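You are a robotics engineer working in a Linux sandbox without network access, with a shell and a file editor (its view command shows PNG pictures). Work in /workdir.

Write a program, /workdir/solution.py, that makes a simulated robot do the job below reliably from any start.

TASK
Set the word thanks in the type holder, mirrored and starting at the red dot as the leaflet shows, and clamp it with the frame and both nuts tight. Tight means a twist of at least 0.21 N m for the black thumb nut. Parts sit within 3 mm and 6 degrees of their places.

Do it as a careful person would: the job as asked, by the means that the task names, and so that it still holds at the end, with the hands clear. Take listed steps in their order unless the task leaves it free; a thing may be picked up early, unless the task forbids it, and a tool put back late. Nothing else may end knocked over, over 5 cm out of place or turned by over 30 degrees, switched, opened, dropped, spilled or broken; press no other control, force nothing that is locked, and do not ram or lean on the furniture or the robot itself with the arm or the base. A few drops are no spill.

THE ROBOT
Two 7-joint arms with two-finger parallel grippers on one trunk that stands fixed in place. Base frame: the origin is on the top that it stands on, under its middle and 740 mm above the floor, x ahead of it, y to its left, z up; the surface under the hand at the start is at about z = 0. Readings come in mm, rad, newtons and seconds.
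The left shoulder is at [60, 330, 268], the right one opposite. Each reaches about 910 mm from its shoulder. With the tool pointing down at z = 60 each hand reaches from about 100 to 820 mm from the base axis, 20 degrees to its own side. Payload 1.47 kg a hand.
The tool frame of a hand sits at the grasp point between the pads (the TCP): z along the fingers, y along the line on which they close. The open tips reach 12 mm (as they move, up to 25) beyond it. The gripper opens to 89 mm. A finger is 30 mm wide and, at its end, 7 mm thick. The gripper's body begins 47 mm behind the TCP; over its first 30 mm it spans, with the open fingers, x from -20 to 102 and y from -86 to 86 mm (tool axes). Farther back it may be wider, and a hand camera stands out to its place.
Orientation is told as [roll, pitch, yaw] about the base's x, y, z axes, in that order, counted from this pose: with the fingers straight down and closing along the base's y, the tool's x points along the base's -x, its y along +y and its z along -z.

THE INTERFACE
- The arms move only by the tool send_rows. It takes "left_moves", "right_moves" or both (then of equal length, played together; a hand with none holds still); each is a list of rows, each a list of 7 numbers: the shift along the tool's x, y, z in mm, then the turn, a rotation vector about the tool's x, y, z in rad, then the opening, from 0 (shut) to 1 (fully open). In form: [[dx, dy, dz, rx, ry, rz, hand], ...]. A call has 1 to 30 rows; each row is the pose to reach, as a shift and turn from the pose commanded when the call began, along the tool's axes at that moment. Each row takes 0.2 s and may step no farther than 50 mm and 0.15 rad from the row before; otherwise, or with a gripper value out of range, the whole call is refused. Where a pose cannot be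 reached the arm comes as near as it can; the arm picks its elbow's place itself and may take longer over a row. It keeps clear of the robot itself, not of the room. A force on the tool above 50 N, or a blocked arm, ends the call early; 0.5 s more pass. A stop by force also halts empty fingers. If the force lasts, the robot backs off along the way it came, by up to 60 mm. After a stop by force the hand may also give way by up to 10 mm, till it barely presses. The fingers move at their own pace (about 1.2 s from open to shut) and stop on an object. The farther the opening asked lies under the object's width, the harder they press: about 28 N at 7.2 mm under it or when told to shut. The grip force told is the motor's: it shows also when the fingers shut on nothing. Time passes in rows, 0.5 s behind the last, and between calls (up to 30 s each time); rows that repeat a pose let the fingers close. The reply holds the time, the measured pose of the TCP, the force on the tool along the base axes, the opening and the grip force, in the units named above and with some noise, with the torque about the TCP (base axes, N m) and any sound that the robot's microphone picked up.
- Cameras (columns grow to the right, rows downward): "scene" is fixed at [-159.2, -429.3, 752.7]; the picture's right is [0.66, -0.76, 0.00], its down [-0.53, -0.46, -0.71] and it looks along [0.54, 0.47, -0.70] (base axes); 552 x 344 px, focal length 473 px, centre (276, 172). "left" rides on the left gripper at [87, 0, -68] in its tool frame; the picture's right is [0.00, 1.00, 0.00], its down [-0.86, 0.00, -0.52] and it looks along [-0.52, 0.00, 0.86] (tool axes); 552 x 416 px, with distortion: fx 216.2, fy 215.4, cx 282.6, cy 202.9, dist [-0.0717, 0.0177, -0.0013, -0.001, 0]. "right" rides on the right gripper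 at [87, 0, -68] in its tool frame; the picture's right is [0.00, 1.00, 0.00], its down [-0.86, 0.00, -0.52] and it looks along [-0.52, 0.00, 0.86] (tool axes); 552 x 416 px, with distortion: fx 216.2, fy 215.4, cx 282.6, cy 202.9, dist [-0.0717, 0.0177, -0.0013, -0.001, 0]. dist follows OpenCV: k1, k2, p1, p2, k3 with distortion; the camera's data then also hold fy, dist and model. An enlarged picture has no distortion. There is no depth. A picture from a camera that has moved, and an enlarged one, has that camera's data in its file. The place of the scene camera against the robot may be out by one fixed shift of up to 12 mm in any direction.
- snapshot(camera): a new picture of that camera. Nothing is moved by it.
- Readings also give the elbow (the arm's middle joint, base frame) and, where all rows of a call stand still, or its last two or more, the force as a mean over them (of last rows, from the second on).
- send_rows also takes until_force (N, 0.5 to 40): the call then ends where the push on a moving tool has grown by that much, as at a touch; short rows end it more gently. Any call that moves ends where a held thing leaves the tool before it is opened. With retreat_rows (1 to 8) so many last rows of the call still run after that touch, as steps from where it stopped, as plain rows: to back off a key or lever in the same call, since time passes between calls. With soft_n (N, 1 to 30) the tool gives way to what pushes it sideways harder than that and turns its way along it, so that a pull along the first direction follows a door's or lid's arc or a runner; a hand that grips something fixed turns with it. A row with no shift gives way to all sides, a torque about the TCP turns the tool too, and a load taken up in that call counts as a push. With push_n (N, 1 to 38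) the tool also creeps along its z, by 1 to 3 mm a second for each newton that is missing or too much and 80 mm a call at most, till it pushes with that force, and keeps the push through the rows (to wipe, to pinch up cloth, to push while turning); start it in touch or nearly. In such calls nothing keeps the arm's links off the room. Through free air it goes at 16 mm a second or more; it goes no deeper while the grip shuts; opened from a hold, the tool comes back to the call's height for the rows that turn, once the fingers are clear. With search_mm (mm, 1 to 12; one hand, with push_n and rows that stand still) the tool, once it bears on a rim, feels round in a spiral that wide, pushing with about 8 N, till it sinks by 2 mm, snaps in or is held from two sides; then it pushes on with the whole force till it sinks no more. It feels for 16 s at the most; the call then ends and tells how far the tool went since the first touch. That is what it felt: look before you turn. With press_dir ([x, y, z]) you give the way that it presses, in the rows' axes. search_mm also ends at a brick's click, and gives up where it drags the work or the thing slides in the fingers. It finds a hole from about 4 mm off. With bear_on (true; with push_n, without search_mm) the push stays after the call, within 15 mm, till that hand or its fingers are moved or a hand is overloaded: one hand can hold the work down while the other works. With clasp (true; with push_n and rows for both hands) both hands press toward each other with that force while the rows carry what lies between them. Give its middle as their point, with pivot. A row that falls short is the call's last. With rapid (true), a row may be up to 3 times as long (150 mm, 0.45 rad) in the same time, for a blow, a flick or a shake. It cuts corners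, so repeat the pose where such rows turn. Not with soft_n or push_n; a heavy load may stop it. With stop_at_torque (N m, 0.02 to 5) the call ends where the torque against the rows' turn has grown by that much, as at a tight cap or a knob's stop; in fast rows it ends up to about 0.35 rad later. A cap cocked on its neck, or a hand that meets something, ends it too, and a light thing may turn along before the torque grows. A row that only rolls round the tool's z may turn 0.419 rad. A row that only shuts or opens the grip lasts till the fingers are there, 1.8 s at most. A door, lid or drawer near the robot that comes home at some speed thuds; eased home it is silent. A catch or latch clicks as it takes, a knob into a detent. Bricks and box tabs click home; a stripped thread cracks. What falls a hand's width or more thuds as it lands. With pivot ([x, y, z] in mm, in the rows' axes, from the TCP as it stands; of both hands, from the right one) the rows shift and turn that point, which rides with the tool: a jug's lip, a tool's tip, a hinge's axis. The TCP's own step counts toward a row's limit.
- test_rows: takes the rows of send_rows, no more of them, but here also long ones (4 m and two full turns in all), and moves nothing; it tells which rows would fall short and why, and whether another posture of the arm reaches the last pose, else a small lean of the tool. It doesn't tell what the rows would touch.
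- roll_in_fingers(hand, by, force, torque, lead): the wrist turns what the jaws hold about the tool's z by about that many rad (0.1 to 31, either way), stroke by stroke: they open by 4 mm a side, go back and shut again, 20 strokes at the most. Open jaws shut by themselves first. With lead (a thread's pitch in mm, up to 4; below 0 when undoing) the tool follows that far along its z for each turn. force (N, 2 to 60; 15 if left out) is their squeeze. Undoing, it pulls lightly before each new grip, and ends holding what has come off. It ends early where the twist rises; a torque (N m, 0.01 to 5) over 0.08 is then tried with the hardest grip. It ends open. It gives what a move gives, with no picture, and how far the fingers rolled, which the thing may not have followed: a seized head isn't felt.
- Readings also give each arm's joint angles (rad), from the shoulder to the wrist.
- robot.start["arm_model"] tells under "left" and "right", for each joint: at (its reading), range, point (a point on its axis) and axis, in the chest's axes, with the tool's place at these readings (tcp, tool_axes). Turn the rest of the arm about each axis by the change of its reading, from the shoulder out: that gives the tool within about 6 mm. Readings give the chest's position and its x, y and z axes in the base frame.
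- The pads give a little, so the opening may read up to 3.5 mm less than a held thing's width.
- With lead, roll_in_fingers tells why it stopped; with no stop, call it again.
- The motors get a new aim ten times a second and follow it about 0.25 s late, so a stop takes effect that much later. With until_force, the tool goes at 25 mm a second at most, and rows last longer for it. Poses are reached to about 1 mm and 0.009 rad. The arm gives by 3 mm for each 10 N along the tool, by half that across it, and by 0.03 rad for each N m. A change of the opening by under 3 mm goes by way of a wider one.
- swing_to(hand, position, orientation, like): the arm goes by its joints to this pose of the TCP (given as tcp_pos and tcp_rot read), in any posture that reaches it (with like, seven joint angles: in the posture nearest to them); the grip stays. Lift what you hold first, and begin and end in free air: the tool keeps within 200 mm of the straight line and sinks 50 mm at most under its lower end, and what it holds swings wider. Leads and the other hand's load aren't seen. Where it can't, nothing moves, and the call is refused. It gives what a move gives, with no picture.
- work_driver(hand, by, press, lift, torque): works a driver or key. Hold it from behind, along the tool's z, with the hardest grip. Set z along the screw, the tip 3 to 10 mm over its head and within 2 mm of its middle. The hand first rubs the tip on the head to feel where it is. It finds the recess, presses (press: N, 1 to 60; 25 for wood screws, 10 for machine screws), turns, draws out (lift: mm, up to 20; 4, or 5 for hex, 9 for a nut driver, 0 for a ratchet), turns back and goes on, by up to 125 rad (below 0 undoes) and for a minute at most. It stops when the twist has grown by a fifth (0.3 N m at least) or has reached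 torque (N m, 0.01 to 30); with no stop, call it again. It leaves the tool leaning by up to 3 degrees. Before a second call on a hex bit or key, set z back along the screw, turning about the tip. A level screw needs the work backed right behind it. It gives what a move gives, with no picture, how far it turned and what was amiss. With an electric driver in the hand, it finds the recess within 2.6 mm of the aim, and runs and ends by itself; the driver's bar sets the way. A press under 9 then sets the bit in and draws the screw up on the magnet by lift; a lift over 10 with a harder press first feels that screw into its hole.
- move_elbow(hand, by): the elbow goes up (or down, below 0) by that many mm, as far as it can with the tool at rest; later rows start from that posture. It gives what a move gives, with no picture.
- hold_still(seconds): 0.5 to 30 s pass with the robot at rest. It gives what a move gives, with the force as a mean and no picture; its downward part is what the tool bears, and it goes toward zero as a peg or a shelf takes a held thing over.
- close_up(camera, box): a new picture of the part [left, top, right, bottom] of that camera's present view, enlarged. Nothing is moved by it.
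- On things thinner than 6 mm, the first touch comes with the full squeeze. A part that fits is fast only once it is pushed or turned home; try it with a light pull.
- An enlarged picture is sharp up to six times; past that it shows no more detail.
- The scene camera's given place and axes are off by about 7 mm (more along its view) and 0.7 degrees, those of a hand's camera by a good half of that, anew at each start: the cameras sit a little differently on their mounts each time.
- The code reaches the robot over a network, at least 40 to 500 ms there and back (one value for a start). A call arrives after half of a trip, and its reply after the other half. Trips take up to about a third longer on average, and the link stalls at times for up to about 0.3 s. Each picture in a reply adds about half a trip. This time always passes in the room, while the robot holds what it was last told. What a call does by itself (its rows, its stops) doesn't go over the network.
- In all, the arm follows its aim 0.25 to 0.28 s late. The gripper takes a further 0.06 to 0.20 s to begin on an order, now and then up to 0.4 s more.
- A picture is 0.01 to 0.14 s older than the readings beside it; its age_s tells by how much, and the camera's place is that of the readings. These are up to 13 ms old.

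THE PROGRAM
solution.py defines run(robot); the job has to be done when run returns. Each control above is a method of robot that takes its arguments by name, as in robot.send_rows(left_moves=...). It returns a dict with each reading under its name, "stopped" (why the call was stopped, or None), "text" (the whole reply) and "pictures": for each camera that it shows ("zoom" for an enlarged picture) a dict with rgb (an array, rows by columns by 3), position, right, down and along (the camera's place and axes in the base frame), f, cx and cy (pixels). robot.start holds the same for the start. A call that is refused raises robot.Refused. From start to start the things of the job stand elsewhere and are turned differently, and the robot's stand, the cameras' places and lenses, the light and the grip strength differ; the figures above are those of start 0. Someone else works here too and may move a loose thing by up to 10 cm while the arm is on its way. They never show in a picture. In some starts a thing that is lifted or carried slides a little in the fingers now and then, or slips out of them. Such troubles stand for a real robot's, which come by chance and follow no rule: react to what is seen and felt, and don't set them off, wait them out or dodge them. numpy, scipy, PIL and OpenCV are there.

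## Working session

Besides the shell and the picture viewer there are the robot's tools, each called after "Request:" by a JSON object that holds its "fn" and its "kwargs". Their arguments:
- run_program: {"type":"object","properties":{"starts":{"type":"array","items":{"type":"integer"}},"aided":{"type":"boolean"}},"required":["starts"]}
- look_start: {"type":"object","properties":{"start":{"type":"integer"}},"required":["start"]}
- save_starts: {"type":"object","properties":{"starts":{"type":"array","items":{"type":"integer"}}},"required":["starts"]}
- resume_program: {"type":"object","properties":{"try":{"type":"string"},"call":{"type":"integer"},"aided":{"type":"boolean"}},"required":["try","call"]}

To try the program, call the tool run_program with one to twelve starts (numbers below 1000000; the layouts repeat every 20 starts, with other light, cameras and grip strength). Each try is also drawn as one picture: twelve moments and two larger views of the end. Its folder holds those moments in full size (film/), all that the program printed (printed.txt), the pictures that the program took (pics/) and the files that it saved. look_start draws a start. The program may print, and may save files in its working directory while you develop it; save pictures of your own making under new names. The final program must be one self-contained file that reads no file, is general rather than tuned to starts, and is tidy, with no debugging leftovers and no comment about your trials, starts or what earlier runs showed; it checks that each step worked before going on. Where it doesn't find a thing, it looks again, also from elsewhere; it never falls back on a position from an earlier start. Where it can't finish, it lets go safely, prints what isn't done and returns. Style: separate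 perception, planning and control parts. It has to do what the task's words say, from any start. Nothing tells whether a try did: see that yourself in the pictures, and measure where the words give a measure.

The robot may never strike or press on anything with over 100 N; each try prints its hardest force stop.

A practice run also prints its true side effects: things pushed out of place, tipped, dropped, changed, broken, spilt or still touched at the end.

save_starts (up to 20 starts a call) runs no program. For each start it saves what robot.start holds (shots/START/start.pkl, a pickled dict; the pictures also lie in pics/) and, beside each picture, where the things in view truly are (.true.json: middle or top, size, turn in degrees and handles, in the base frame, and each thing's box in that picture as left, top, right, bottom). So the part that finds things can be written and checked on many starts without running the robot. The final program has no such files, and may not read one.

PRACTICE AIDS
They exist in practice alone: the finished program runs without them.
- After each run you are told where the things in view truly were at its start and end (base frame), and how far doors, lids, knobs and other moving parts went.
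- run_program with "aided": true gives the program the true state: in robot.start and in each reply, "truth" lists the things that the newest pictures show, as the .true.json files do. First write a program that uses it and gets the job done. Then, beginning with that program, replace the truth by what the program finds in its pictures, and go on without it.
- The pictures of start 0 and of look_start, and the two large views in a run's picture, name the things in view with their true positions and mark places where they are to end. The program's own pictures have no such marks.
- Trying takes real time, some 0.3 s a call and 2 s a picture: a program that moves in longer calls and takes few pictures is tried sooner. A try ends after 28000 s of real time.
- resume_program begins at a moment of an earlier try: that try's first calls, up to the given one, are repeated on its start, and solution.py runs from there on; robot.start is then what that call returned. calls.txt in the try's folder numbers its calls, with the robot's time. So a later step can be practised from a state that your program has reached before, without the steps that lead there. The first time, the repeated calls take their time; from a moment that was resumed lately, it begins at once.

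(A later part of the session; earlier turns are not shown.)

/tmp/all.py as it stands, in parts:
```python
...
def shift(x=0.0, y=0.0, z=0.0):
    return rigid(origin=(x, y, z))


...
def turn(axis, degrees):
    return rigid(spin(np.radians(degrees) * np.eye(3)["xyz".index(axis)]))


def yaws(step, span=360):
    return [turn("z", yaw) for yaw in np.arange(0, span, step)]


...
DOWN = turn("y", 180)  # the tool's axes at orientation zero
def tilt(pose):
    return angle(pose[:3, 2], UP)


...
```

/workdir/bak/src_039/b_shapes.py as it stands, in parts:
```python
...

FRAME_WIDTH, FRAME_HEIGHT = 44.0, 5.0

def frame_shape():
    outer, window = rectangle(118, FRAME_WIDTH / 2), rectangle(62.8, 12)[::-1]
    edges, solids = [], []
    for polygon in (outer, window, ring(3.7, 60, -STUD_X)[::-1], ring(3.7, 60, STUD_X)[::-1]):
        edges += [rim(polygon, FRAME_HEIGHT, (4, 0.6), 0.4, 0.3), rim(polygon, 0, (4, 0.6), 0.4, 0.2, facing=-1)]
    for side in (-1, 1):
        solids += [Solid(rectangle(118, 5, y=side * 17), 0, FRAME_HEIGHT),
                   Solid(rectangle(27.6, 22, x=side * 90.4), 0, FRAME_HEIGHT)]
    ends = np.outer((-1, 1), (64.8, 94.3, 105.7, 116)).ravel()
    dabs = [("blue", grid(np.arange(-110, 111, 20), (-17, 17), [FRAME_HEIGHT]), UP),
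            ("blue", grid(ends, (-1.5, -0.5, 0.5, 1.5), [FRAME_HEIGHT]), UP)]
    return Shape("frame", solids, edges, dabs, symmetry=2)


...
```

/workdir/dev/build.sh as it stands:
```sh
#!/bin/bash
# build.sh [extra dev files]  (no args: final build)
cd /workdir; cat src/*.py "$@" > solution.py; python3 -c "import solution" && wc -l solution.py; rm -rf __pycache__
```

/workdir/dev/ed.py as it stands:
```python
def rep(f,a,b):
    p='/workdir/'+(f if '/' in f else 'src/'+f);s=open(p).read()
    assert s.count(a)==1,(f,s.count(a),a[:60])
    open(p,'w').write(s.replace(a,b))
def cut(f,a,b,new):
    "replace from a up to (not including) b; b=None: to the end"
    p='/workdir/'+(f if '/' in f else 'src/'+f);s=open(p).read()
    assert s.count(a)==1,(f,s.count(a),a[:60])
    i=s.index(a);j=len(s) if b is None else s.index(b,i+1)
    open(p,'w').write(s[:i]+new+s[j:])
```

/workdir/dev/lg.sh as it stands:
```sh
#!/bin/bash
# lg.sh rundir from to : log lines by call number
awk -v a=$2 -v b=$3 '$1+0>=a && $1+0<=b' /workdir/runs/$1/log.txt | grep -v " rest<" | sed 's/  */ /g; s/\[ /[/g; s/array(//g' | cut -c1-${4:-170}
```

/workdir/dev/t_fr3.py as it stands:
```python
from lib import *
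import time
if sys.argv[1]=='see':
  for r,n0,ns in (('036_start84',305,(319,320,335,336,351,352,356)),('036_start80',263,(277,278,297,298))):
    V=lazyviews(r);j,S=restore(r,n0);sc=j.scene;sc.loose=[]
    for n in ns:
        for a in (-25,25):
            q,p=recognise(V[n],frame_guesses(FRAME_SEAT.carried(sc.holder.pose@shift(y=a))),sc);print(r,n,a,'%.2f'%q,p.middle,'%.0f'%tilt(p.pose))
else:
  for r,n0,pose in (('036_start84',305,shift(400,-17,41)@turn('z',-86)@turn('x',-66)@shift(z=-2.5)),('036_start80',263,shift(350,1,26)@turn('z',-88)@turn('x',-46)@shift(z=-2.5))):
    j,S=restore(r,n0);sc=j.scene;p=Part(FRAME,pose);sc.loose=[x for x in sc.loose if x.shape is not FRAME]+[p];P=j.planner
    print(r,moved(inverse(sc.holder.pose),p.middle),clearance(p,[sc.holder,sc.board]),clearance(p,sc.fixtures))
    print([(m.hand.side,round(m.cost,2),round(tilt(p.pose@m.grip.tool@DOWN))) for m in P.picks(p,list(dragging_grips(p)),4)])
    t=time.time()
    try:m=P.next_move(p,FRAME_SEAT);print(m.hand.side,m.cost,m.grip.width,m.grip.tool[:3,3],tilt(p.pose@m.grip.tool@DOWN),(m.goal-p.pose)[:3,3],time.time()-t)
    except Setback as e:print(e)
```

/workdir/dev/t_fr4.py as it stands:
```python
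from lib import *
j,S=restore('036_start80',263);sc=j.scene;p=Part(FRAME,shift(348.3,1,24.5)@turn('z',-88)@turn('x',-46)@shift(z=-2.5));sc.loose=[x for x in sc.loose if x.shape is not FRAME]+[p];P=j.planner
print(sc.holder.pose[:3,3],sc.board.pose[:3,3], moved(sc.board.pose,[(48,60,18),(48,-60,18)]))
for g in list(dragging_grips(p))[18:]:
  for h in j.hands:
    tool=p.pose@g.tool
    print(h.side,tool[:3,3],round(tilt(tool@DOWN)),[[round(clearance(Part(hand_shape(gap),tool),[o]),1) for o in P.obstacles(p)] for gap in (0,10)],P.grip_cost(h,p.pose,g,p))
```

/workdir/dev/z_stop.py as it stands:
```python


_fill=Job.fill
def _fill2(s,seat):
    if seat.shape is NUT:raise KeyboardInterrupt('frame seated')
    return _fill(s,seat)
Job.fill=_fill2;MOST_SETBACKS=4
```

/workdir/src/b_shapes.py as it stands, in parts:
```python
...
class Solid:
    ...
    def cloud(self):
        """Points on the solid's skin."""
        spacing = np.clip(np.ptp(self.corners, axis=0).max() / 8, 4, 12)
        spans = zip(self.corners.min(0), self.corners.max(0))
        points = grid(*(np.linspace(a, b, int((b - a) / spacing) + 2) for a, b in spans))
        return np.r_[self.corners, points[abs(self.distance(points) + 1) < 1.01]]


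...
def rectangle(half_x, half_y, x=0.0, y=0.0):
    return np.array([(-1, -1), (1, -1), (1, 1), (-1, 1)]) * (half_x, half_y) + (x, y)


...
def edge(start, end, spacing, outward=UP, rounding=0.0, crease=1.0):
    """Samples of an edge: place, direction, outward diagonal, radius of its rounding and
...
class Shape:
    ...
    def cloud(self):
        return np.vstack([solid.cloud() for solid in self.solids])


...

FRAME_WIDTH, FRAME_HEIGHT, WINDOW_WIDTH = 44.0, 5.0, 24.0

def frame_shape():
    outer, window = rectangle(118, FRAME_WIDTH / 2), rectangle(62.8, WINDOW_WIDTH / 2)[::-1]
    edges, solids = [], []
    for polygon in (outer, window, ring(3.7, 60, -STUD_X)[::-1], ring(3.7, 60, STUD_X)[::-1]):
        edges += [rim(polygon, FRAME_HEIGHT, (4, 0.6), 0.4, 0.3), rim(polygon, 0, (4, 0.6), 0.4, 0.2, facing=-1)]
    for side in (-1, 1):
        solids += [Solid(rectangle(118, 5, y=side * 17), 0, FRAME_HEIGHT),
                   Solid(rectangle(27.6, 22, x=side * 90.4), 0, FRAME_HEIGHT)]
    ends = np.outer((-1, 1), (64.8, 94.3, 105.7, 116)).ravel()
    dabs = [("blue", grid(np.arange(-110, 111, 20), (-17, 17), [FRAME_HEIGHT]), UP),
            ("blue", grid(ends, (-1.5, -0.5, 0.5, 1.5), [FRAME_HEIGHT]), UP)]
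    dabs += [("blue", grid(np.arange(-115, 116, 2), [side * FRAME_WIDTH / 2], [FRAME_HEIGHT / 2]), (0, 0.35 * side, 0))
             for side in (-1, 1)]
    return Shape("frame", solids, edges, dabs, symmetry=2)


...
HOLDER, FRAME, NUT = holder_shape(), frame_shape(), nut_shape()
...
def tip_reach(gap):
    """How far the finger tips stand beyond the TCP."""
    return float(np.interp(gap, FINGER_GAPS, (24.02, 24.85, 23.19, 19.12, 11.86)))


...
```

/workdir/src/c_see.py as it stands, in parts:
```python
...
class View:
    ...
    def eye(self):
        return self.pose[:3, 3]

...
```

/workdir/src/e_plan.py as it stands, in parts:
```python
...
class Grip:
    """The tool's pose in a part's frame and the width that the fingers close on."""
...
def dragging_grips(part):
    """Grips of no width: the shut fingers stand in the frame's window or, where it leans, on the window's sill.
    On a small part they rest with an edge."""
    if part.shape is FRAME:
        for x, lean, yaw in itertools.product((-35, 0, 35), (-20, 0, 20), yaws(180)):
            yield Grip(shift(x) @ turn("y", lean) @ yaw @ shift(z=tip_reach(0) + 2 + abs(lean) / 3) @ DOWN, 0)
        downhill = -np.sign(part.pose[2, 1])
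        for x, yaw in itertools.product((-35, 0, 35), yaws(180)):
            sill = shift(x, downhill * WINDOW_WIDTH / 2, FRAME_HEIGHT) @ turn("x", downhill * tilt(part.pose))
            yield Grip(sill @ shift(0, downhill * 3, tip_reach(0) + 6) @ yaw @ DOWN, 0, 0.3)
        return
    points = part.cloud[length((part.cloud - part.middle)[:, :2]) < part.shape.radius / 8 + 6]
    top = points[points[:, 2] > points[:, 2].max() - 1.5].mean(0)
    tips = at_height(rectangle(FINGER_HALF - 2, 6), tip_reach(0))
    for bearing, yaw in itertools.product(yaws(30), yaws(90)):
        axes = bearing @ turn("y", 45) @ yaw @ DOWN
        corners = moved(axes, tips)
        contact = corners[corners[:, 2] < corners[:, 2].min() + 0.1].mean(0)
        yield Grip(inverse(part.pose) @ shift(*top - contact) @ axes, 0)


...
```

```bash
cd /workdir; python3 - <<'E'
exec(open('/workdir/dev/ed.py').read())
s=open('/workdir/src/e_plan.py').read()
a=s.index('    """Grips of no width'); b=s.index('        return\n    points = part.cloud[length')
s=s[:a]+'''    """Grips of no width: the shut fingers stand in the frame's window, or rest on a small part with an edge."""
    if part.shape is FRAME:
        leans = [turn(axis, lean) for axis in "xy" for lean in (-20, 20)] + [np.eye(4)]
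        for x, lean, yaw in itertools.product((-35, 0, 35), leans, yaws(180)):
            yield Grip(shift(x, 0, 2 + tilt(lean) / 4) @ lean @ yaw @ shift(z=tip_reach(0)) @ DOWN, 0)
'''+s[b:]
open('/workdir/src/e_plan.py','w').write(s)
rep('b_shapes.py','FRAME_WIDTH, FRAME_HEIGHT, WINDOW_WIDTH = 44.0, 5.0, 24.0','FRAME_WIDTH, FRAME_HEIGHT = 44.0, 5.0')
rep('b_shapes.py','rectangle(62.8, WINDOW_WIDTH / 2)','rectangle(62.8, 12)')
E
cd dev; sed -i 's/\[18:\]/[10:20]/' t_fr4.py; python3 t_fr3.py plan; python3 t_fr4.py | sed 's/np.float64//g'
```

```text
036_start84 [  3.03 -21.36  33.13] -0.014782791742998569 7.501408901620437
[]
right 1.8816660071351488 5.0 [ 77.82 -39.32   2.5 ] 28.06466815959637 [ -29.46 -255.4   -17.84] 5.154849529266357
036_start80 [ 4.39 28.07 18.11] -0.7136149858554095 8.437878466402184
[('left', np.float64(0.43), 26), ('right', np.float64(0.45), 26), ('left', np.float64(0.47), 26), ('left', np.float64(0.5), 26), ('left', np.float64(0.51), 26), ('right', np.float64(0.51), 26), ('right', np.float64(0.52), 26), ('right', np.float64(0.56), 26)]
left 3.931724293166088 0 [-35.    -8.22  29.57] 26.000000000000007 [39.23  7.8   0.  ] 9.124365329742432
[321.83   4.6    7.86] [359.41   6.03   0.  ] [[406.16  67.02  17.96]
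 [408.65 -52.95  18.04]]
left [373.47   1.88  37.4 ] 66 [[(6.5), (14.5), (-60.0), (2.5), (14.5), (14.5)], [(1.7), (9.8), (-60.0), (2.7), (9.8), (9.8)]] inf
right [373.47   1.88  37.4 ] 66 [[(6.5), (14.5), (-60.0), (2.5), (14.5), (14.5)], [(1.7), (9.8), (-60.0), (2.7), (9.8), (9.8)]] inf
left [373.47   1.88  37.4 ] 66 [[(6.5), (14.5), (-60.0), (2.5), (14.5), (14.5)], [(1.7), (9.8), (-60.0), (2.7), (9.8), (9.8)]] inf
right [373.47   1.88  37.4 ] 66 [[(6.5), (14.5), (-60.0), (2.5), (14.5), (14.5)], [(1.7), (9.8), (-60.0), (2.7), (9.8), (9.8)]] inf
left [362.06   1.48  49.21] 26 [[(16.3), (24.3), (24.3), (3.0), (24.3), (24.3)], [(13.8), (21.8), (21.8), (1.5), (21.8), (21.8)]] 0.7424507337875467
right [362.06   1.48  49.21] 26 [[(16.3), (24.3), (24.3), (3.0), (24.3), (24.3)], [(13.8), (21.8), (21.8), (1.5), (21.8), (21.8)]] 0.7073511151835131
left [362.06   1.48  49.21] 26 [[(16.3), (24.3), (24.3), (3.0), (24.3), (24.3)], [(13.8), (21.8), (21.8), (1.5), (21.8), (21.8)]] 0.6631177192334876
right [362.06   1.48  49.21] 26 [[(16.3), (24.3), (24.3), (3.0), (24.3), (24.3)], [(13.8), (21.8), (21.8), (1.5), (21.8), (21.8)]] 0.7750317727745356
left [367.47   9.89  43.31] 49 [[(10.4), (18.4), (-21.7), (0.8), (18.4), (18.4)], [(6.6), (14.6), (-21.7), (0.1), (14.6), (14.6)]] inf
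right [367.47   9.89  43.31] 49 [[(10.4), (18.4), (-21.7), (0.8), (18.4), (18.4)], [(6.6), (14.6), (-21.7), (0.1), (14.6), (14.6)]] inf
left [367.47   9.89  43.31] 49 [[(10.4), (18.4), (-21.7), (0.8), (18.4), (18.4)], [(6.6), (14.6), (-21.7), (0.1), (14.6), (14.6)]] inf
right [367.47   9.89  43.31] 49 [[(10.4), (18.4), (-21.7), (0.8), (18.4), (18.4)], [(6.6), (14.6), (-21.7), (0.1), (14.6), (14.6)]] inf
left [368.05  -6.53  43.31] 49 [[(10.4), (18.4), (-24.4), (1.0), (18.4), (18.4)], [(6.6), (14.6), (-24.4), (0.1), (14.6), (14.6)]] inf
right [368.05  -6.53  43.31] 49 [[(10.4), (18.4), (-24.4), (1.0), (18.4), (18.4)], [(6.6), (14.6), (-24.4), (0.1), (14.6), (14.6)]] inf
left [368.05  -6.53  43.31] 49 [[(10.4), (18.4), (-24.4), (1.0), (18.4), (15.5)], [(6.6), (14.6), (-24.4), (0.1), (14.6), (14.6)]] inf
right [368.05  -6.53  43.31] 49 [[(10.4), (18.4), (-24.4), (1.0), (18.4), (15.5)], [(6.6), (14.6), (-24.4), (0.1), (14.6), (14.6)]] inf
left [365.21   1.59  40.84] 46 [[(10.7), (18.8), (-27.4), (1.1), (18.8), (18.8)], [(6.9), (14.9), (-27.4), (0.4), (14.9), (14.9)]] inf
right [365.21   1.59  40.84] 46 [[(10.7), (18.8), (-27.4), (1.1), (18.8), (18.8)], [(6.9), (14.9), (-27.4), (0.4), (14.9), (14.9)]] inf
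left [365.21   1.59  40.84] 46 [[(10.7), (18.8), (-27.4), (1.1), (18.8), (18.8)], [(6.9), (14.9), (-27.4), (0.4), (14.9), (14.9)]] inf
right [365.21   1.59  40.84] 46 [[(10.7), (18.8), (-27.4), (1.1), (18.8), (18.8)], [(6.9), (14.9), (-27.4), (0.4), (14.9), (14.9)]] inf
```

```bash
cd /workdir; dev/build.sh dev/z_debug.py dev/z_resume.py dev/z_stop.py
```

```text
2276 solution.py
```

Request:
{"fn": "resume_program", "kwargs": {"try": "036_start80", "call": 263, "aided": true}}

```text
start 80: the program ran to its end; ended at 685 s after 168 calls; force stops 0; side effects: none; picture: runs/045_start80/film.png
truly, at the start (base frame, mm): type holder middle [322.0, 4.0, 30.0], turned -88.0 degrees; letter t type middle [357.0, 155.0, 25.0], turned 7.0 degrees; letter h type middle [266.0, -173.0, 25.0], turned 129.0 degrees; letter a type middle [288.0, 214.0, 25.0], turned 137.0 degrees; letter n type middle [331.0, -203.0, 25.0], turned 18.0 degrees; letter k type middle [422.0, 245.0, 25.0], turned -11.0 degrees; letter s type middle [221.0, 236.0, 25.0], turned -110.0 degrees; blue clamp frame middle [447.0, 8.0, 21.0], turned -88.0 degrees; black thumb nut middle [398.0, -148.0, 15.0], turned 16.0 degrees; black thumb nut middle [408.0, -269.0, 15.0], turned -13.0 degrees; leaflet middle [639.0, -3.0, 133.0], turned -90.0 degrees; type project board middle [362.0, 5.0, 9.0], turned -88.0 degrees
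truly, at the end (base frame, mm): type holder middle [322.0, 4.0, 30.0], turned -88.0 degrees; letter t type middle [323.0, -49.0, 37.0], turned -88.0 degrees; letter h type middle [323.0, -28.0, 37.0], turned 92.0 degrees; letter a type middle [323.0, -5.0, 37.0], turned -88.0 degrees; letter n type middle [322.0, 17.0, 37.0], turned 92.0 degrees; letter k type middle [321.0, 37.0, 37.0], turned -88.0 degrees; letter s type middle [320.0, 55.0, 37.0], turned -88.0 degrees; blue clamp frame middle [322.0, 4.0, 35.0], turned -88.0 degrees; black thumb nut middle [398.0, -148.0, 15.0], turned 16.0 degrees; black thumb nut middle [408.0, -269.0, 15.0], turned -13.0 degrees; type project board middle [362.0, 5.0, 9.0], turned -88.0 degrees; leaflet middle [639.0, -3.0, 133.0], turned -90.0 degrees
Setback: the fingers missed the frame.
CRASH KeyboardInterrupt('frame seated')
```

```bash
cd /workdir; dev/lg.sh 045_start80 0 600 170 | grep -vE "follow<|travel<|trim" | head -120
```

```text
resumed /workdir/runs/036_start80/states.pkl 263 the frame has slipped out of the fingers 0.9403124237432883
264 TRUTH black thumb nut [408. -269. 15.] yaw -13.0 tilt 0
264 387 move<travel l [344.8 1.8 109.3] F [-0.5 -0.1 0.5] Tz -0.01 gap 32.1 0.1 
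266 391 set_gap<survey l [299.7 170.4 299.6] F [-0.5 -0.9 -1.1] Tz 0.0 gap 88.9 0.1 
268 398 set_gap<survey r [300.3 -170.2 300. ] F [-0.6 0. -0.3] Tz 0.0 gap 89.1 0.0 
273 SEE measure holder 0.68 [0.1 -1.8 0.1 -0.1 0.1 -0. ] tilt 0.1 cpu 0.1 ('err', [-1.9, 0.5, 1. ]))
274 SEE measure holder 0.66 [0.7 0. 0.1 -0. 0.1 0.1] tilt 0.1 cpu 0.1 ('err', [-0.1, -0.1, 1. ]))
275 SEE look_in_seat frame 0.15 [-2.9 -3.2 24. -0. -0. 0.4] tilt 0.0 cpu 0.2
276 SEE look_in_seat frame 0.18 [6.1 0.8 24. 0. -0. -0.4] tilt 0.0 cpu 0.2
277 SEE inspect frame 0.74 [346.4 1.4 23. 36.1 37.2 86. ] tilt 46.7 cpu 2.8 ('err', [-1.8, 0.5, -1.3]))
278 SEE find_small_things nut 0.87 [408. -269.5 7.9 -0. -0. 1.6] tilt 0.0 cpu 0.1 ('err', [-0. , -0.5, -0.1]))
279 SEE find_small_things nut 0.85 [398.5 -148.1 7.8 0. -0. 1.2] tilt 0.0 cpu 0.1 ('err', [0.5, -0.1, -0.2]))
279 PLAN frame [348.2 1.5 24.7] right cost 3.99 w 0 weak 0.00 tooltilt 27 ([385.6, 9.2, 23. ]), 47) cpu 8.6
281 420 set_gap<approach r [300.3 -170.2 299.8] F [0. -0.6 0. ] Tz -0.03 gap 10.2 0.2 
286 SEE inspect frame 0.86 [348.1 1.9 24. 36.1 37.2 86. ] tilt 46.7 cpu 0.4 ('err', [-0.1, 0.9, -0.2]))
287 428 set_gap<drag r [394.6 -32.2 111.5] F [-0.5 -0.1 -0.5] Tz 0.0 gap 0.1 22.4 
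288 430 move<drag r [364.4 -32.5 58.1] F [-0.8 -0.1 -0.1] Tz 0.0 gap 0.1 22.4 
289 434 feel<drag r [364.9 -32.3 41.3] F [-0.1 -0.3 0.5] Tz 0.0 gap 0.1 22.8 
290 438 press<drag r [400.7 -24.9 31.7] F [-4.5 -3.2 9.9] Tz 0.07 gap 0.1 22.8 
291 TRUTH blue clamp frame [355. 2. 23.] yaw -88.0 tilt 36
291 440 move<drag r [434.2 -25.2 92. ] F [-0.7 -0.2 -0.1] Tz 0.01 gap 0.1 22.8 
293 SEE inspect frame 0.38 [365.8 2.7 38.3 41.5 41.1 84.5] tilt 52.8 cpu 2.6
299 458 set_gap<survey r [289. -160.4 296.4] F [-0.5 0.8 -0.7] Tz -0.01 gap 88.9 0.1 
306 SEE measure holder 0.71 [-1.3 1.7 -0. 0. 0. -0.3] tilt 0.1 cpu 0.1 ('err', [-0.3, 1.8, 1. ]))
307 SEE measure holder 0.70 [0.8 2.2 0. 0. 0. 0.4] tilt 0.0 cpu 0.1 ('err', [0.3, -0.3, 1. ]))
308 SEE look_in_seat frame 0.15 [0.5 1.3 24.1 0. 0. 0.2] tilt 0.0 cpu 0.2
309 SEE look_in_seat frame 0.25 [0.7 1.3 24. 0. 0. 0.5] tilt 0.0 cpu 0.2
310 SEE inspect frame 0.93 [353.1 4.8 21.8 28.2 28.4 88.4] tilt 36.0 cpu 2.5 ('err', [-0.4, 2.8, 0.8]))
311 SEE find_small_things nut 0.86 [409.3 -269.4 7.9 0. 0. 31.8] tilt 0.0 cpu 0.1 ('err', [1.3, -0.4, -0.1]))
312 SEE find_small_things nut 0.87 [399.6 -148. 8.1 -0. -0. 1.7] tilt 0.0 cpu 0.1 ('err', [1.6, -0. , 0.1]))
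312 PLAN frame [354.6 4.8 23.8] left cost 3.92 w 0 weak 0.00 tooltilt 16 ([386.3, -17.5, 21.8]), 36) cpu 8.7
314 485 set_gap<approach l [290.5 159.9 300. ] F [0.2 0.7 0.8] Tz 0.0 gap 9.9 0.0 
317 SEE inspect frame 0.85 [353.1 3.2 21. 27.6 28.2 88.3] tilt 35.5 cpu 0.3 ('err', [-0.4, 1.2, 0. ]))
318 491 set_gap<drag l [382.4 40.4 118.7] F [0.1 -0.7 -0.2] Tz 0.0 gap 0.0 22.0 
319 493 move<drag l [363.2 38.6 58.3] F [1. 0.1 0.4] Tz -0.01 gap 0.0 22.4 
320 497 feel<drag l [363.3 38.8 41.3] F [0.1 0. -0.2] Tz 0.03 gap 0.0 22.7 
321 501 press<drag l [395.1 18.9 32.6] F [-4.8 3.6 8.1] Tz -0.02 gap 0.0 22.6 
322 TRUTH blue clamp frame [385. -2. 11.] yaw -92.0 tilt 0
322 503 move<drag l [414.7 18.2 97.3] F [-0.2 -0.5 0.2] Tz -0.01 gap 0.0 22.5 
324 SEE inspect frame 0.61 [393.8 -3.7 39. 36.1 40.8 82.1] tilt 49.6 cpu 2.4 ('err', [10.7, -1.6, 29.6]))
324 PLAN frame [395.7 -3.6 40.6] right cost 2.51 w 5.0 weak 0.00 tooltilt 41 ([253.6, -194.6, 22.1]), 40) cpu 8.1
325 518 move<travel l [414.5 17.6 107.1] F [0.1 -0.9 -0.2] Tz -0.01 gap 0.0 22.8 
328 524 set_gap<approach r [217.6 -517.5 219.9] F [0.6 -0.5 -1. ] Tz -0.01 gap 14.3 0.1 
330 528 right_elbow<follow r [298.2 -487.3 195.7] F [-0.6 -0.1 -0.6] Tz 0.01 gap 14.3 0.0 [0.2 2.7 -1.1] 
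331 529 right_elbow<follow r [298.2 -487.5 195.7] F [-0.1 0.5 0.6] Tz 0.0 gap 14.3 0.0 [0. 2.7 -1. ] 
333 532 right_elbow<follow r [396.1 -352.9 172.2] F [0.1 0.3 0.2] Tz 0.04 gap 14.3 0.0 [0.2 2.8 -0.4] 
334 533 right_elbow<follow r [396.1 -353.1 172.1] F [0.2 -0.2 0.2] Tz 0.02 gap 14.3 0.0 [0. 2.8 -0.4] 
336 536 right_elbow<follow r [370.6 -131.4 130.7] F [0.3 -0.8 -0.8] Tz 0.01 gap 14.3 0.0 [0.3 2.8 0.3] 
337 538 right_elbow<follow r [370.6 -131.5 131.2] F [0.1 0. 0.4] Tz -0.01 gap 14.3 0.1 [0. 2.8 0.3] 
340 SEE inspect frame 0.79 [385.4 -2.7 8.1 -0.1 -0.2 88.3] tilt 0.2 cpu 2.5 ('err', [0.4, -0.7, -0.4]))
340 PLAN frame [385.4 -2.7 10.6] left cost 2.07 w 10.0 weak 0.78 tooltilt 0 ([424.8, 227.4, 8. ]), 0) cpu 1.7
343 550 right_elbow<follow r [341.1 -455.1 189.8] F [-0.5 0.1 -0.3] Tz 0.02 gap 14.3 0.1 [-0.2 2.7 -0.6] 
344 552 right_elbow<follow r [341.1 -455.2 189.4] F [-0.5 0.8 -0.2] Tz -0.04 gap 14.3 0.1 [-0. 2.7 -0.7] 
346 555 right_elbow<follow r [235.9 -515.2 211.7] F [0.7 0. 0.3] Tz 0.0 gap 14.3 0.1 [-0.2 2.7 -1.3] 
347 556 right_elbow<follow r [236.4 -514.9 212. ] F [0.6 -0.6 0.5] Tz -0.03 gap 14.3 0.0 [0. 2.7 -1.4] 
349 558 set_gap<approach l [216.9 517.3 219.6] F [0.3 0.4 0.4] Tz -0.02 gap 19.9 0.1 
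352 565 move<travel l [403.3 26.1 105.5] F [-0.4 0. 0.2] Tz 0.03 gap 19.9 0.1 
354 SEE inspect frame 0.71 [385.4 -2.3 8.4 -0.2 -0.1 88.1] tilt 0.2 cpu 2.5 ('err', [0.4, -0.3, -0.1]))
355 571 feel<reach_in l [403. 26.7 63.4] F [0.5 0.7 0.7] Tz 0.01 gap 19.9 0.1 
357 SEE sees frame 0.81 moved [-0.4 -0.1 -1. ]
358 575 feel<reach_in l [403.8 27.5 35.8] F [-0.7 0.2 -0.1] Tz -0.01 gap 19.9 0.0 
360 578 set_gap<pick l [404.2 27.7 37.3] F [0.3 -0.1 0.8] Tz 0.0 gap 0.0 22.5 stopped in row 1 (left hand): the held thing left the tool
361 579 set_gap<pick l [404.5 27.6 38. ] F [0.8 -0.2 1.8] Tz 0.01 gap 9.7 0.1 
361 SETBACK the fingers missed the frame
362 580 move<let_go l [404.7 27.5 82.5] F [0.6 1. 0.3] Tz -0.01 gap 9.9 0.1 
363 583 move<travel l [404.4 27.5 110.1] F [0. -0.2 0. ] Tz 0.03 gap 9.9 0.0 
365 588 set_gap<survey l [270.1 170. 300. ] F [0.9 0.3 0.2] Tz 0.01 gap 88.5 0.2 
367 593 set_gap<survey r [269.9 -169.8 299.9] F [0.4 -0.3 -0.6] Tz 0.01 gap 88.5 0.0 
372 SEE measure holder 0.81 [2.2 2.3 -0. -0. -0. 0.4] tilt 0.1 cpu 0.1 ('err', [2.1, -0.3, 1. ]))
373 SEE measure holder 0.80 [0.8 0.2 0.1 -0.1 0. 0.5] tilt 0.1 cpu 0.1 ('err', [-0. , 1.1, 1.1]))
374 SEE look_in_seat frame 0.00 [-2.5 0.3 24. 0. 0. 0.3] tilt 0.0 cpu 0.2
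375 SEE look_in_seat frame 0.08 [1.4 -2.2 24. 0. -0. 0.1] tilt 0.0 cpu 0.2
376 SEE inspect frame 0.97 [383. -3.6 11.1 0. 0. 89.1] tilt 0.0 cpu 0.3 ('err', [-1. , -0.6, 2.6]))
377 SEE find_small_things nut 0.87 [408.9 -268.7 7.8 -0. 0. 1.6] tilt 0.0 cpu 0.1 ('err', [0.9, 0.3, -0.2]))
378 SEE find_small_things nut 0.89 [399.7 -147.3 7.8 -0. -0. 1.3] tilt 0.0 cpu 0.1 ('err', [1.7, 0.7, -0.2]))
378 PLAN frame [383. -3.6 13.6] right cost 2.01 w 10.0 weak 0.56 tooltilt 0 ([454., -212., 8.]), 0) cpu 1.7
380 608 set_gap<approach r [269.9 -169.8 299.9] F [-0.6 0.4 -0.4] Tz -0.04 gap 20.4 0.0 
382 611 move<travel r [400. -4.5 107.1] F [0.5 1.2 0.8] Tz 0.0 gap 20.4 0.1 
384 SEE inspect frame 0.79 [384.1 -3.1 8.4 0.2 0.5 89.1] tilt 0.5 cpu 0.3 ('err', [0.1, -0.1, -0.1]))
385 615 feel<reach_in r [401.9 -2.9 62.5] F [1.3 0. 0.2] Tz -0.02 gap 20.4 0.1 
387 SEE sees frame 0.95 moved [-0.1 0.3 0.4]
388 619 feel<reach_in r [401.4 -3.1 34.1] F [-0.3 -0.4 -0.9] Tz -0.03 gap 20.4 0.1 
390 621 set_gap<pick r [401.4 -3. 34.5] F [-0.2 -0.3 -0.1] Tz -0.03 gap 9.8 27.9 
391 622 move<pick r [400.8 -3.3 56.2] F [-0.1 0.1 -0.5] Tz -0.02 gap 9.8 27.4 
396 SEE measure_load frame 0.92 [-0.2 -17.1 26.5 -0.1 -0.2 179.9] tilt 0.1 cpu 1.7 ('err', [-0.2, 0.2, 0.1]))
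397 633 move<set_down r [471.1 -212.5 56.1] F [-0.1 -0.4 -1.2] Tz 0.04 gap 9.8 28.0 
398 635 feel<put_down r [471. -211.7 37.9] F [0.6 -0.1 -0.5] Tz -0.01 gap 9.8 27.7 
399 637 feel<put_down r [471.4 -211.8 34.6] F [-0.2 0.5 0.7] Tz -0.03 gap 9.8 27.7 stopped in row 8 (right hand): touch
400 TRUTH blue clamp frame [454. -212. 11.] yaw -90.0 tilt 0
400 638 set_gap<release r [471.3 -211.8 34.5] F [0.5 0.6 1.3] Tz 0.03 gap 21.0 0.0 
401 640 move<release r [470.8 -212.6 104.1] F [0.1 -1. 0.4] Tz -0.04 gap 21.0 0.1 
403 SEE inspect frame 0.95 [454.4 -212.3 8.1 -0. 0. 90. ] tilt 0.0 cpu 0.3 ('err', [0.4, -0.3, -0.4]))
403 PLAN frame [454.4 -212.3 10.6] right cost 1.37 w 44.0 weak 0.30 tooltilt 0 None cpu 0.1
404 643 set_gap<approach r [470.6 -212.5 104.1] F [-1. 0.7 0.3] Tz 0.0 gap 54.4 0.0 
405 644 move<travel r [470.3 -212.5 109.3] F [0. 0. 0.1] Tz 0.05 gap 54.4 0.0 
407 646 move<travel r [454.2 -212.6 102.9] F [0.9 -0.1 -0.8] Tz -0.02 gap 54.4 0.0 
409 SEE inspect frame 0.95 [454.2 -212.2 8.1 -0. 0. 89.9] tilt 0.0 cpu 0.3 ('err', [0.2, -0.2, -0.4]))
410 650 feel<reach_in r [454. -212.2 60.2] F [0.6 0.4 -0.2] Tz 0.0 gap 54.4 0.0 
412 SEE sees frame 0.94 moved [0.3 0.2 0.2]
413 653 feel<reach_in r [453.6 -211.8 32. ] F [-0.5 -0.1 -0.3] Tz -0.03 gap 54.4 0.1 
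415 656 set_gap<pick r [453.8 -211.9 32.4] F [-0.5 0.5 0.1] Tz -0.05 gap 44.1 27.5 
416 658 move<pick r [453.8 -211.9 87.7] F [-0.2 0.5 -0.6] Tz 0.05 gap 44.1 28.1 
422 SEE measure_load frame 0.96 [0. 0. 24. 0. 0. 180.] tilt 0.0 cpu 2.0 ('err', [0.3, 0.4, 0.3]))
423 SEE measure holder 0.74 [-0.6 -2. 0.1 0. -0. 0.1] tilt 0.0 cpu 0.1 ('err', [0. , 0.2, 1.1]))
424 673 move<seat_frame r [321.8 5. 81.9] F [0.5 -0.2 -1.4] Tz 0.0 gap 44.1 27.5 
426 680 feel<seat_frame r [322.5 5.1 56.3] F [0.5 0.3 2.2] Tz -0.02 gap 44.1 27.7 
428 TRUTH blue clamp frame [322. 4. 35.] yaw -88.0 tilt 0
428 682 set_gap<release r [321.8 4.1 55.3] F [0.1 -0.1 -0.1] Tz -0.01 gap 56.3 0.0 
429 684 move<release r [321.8 4.2 125.2] F [-0.7 0.5 0.8] Tz 0.01 gap 56.3 0.0 
431 SEE look_in_seat frame 0.95 [-0.4 0.2 24.2 0. -0.1 0.1] tilt 0.1 cpu 0.2 ('err', [0.2, 0.6, -0.2]))
Traceback (most recent call last):
 File "solution.py", line 2245, in run
 try:_run(_R(robot))
 ~~~~^^^^^^^^^^^
 File "solution.py", line 2145, in run
 job.work()
 ~~~~~~~~^^
 File "solution.py", line 2120, in work
 self.fill(seat)
 ~~~~~~~~~^^^^^^
```

```bash
cd /workdir; cp -r src bak/src_045; awk 'length>120{print FILENAME": "FNR}' src/*.py; python3 -m pyflakes solution.py 2>&1 | head -3; grep -n "_LIMIT" dev/z_debug.py; dev/build.sh dev/z_debug.py; df -h /workdir | tail -1
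```

```text
python3.13: No module named pyflakes
6:_T0=_time.time();_LIMIT=3600;_WH={};_F=[None];_N=[0];_J=[None];_K=[0];_TR=[None]
17:            if _time.time()-_T0>_LIMIT:raise KeyboardInterrupt('dev time limit')
2248 solution.py
/dev/vda        252G  6.3G   75G   8% /
```

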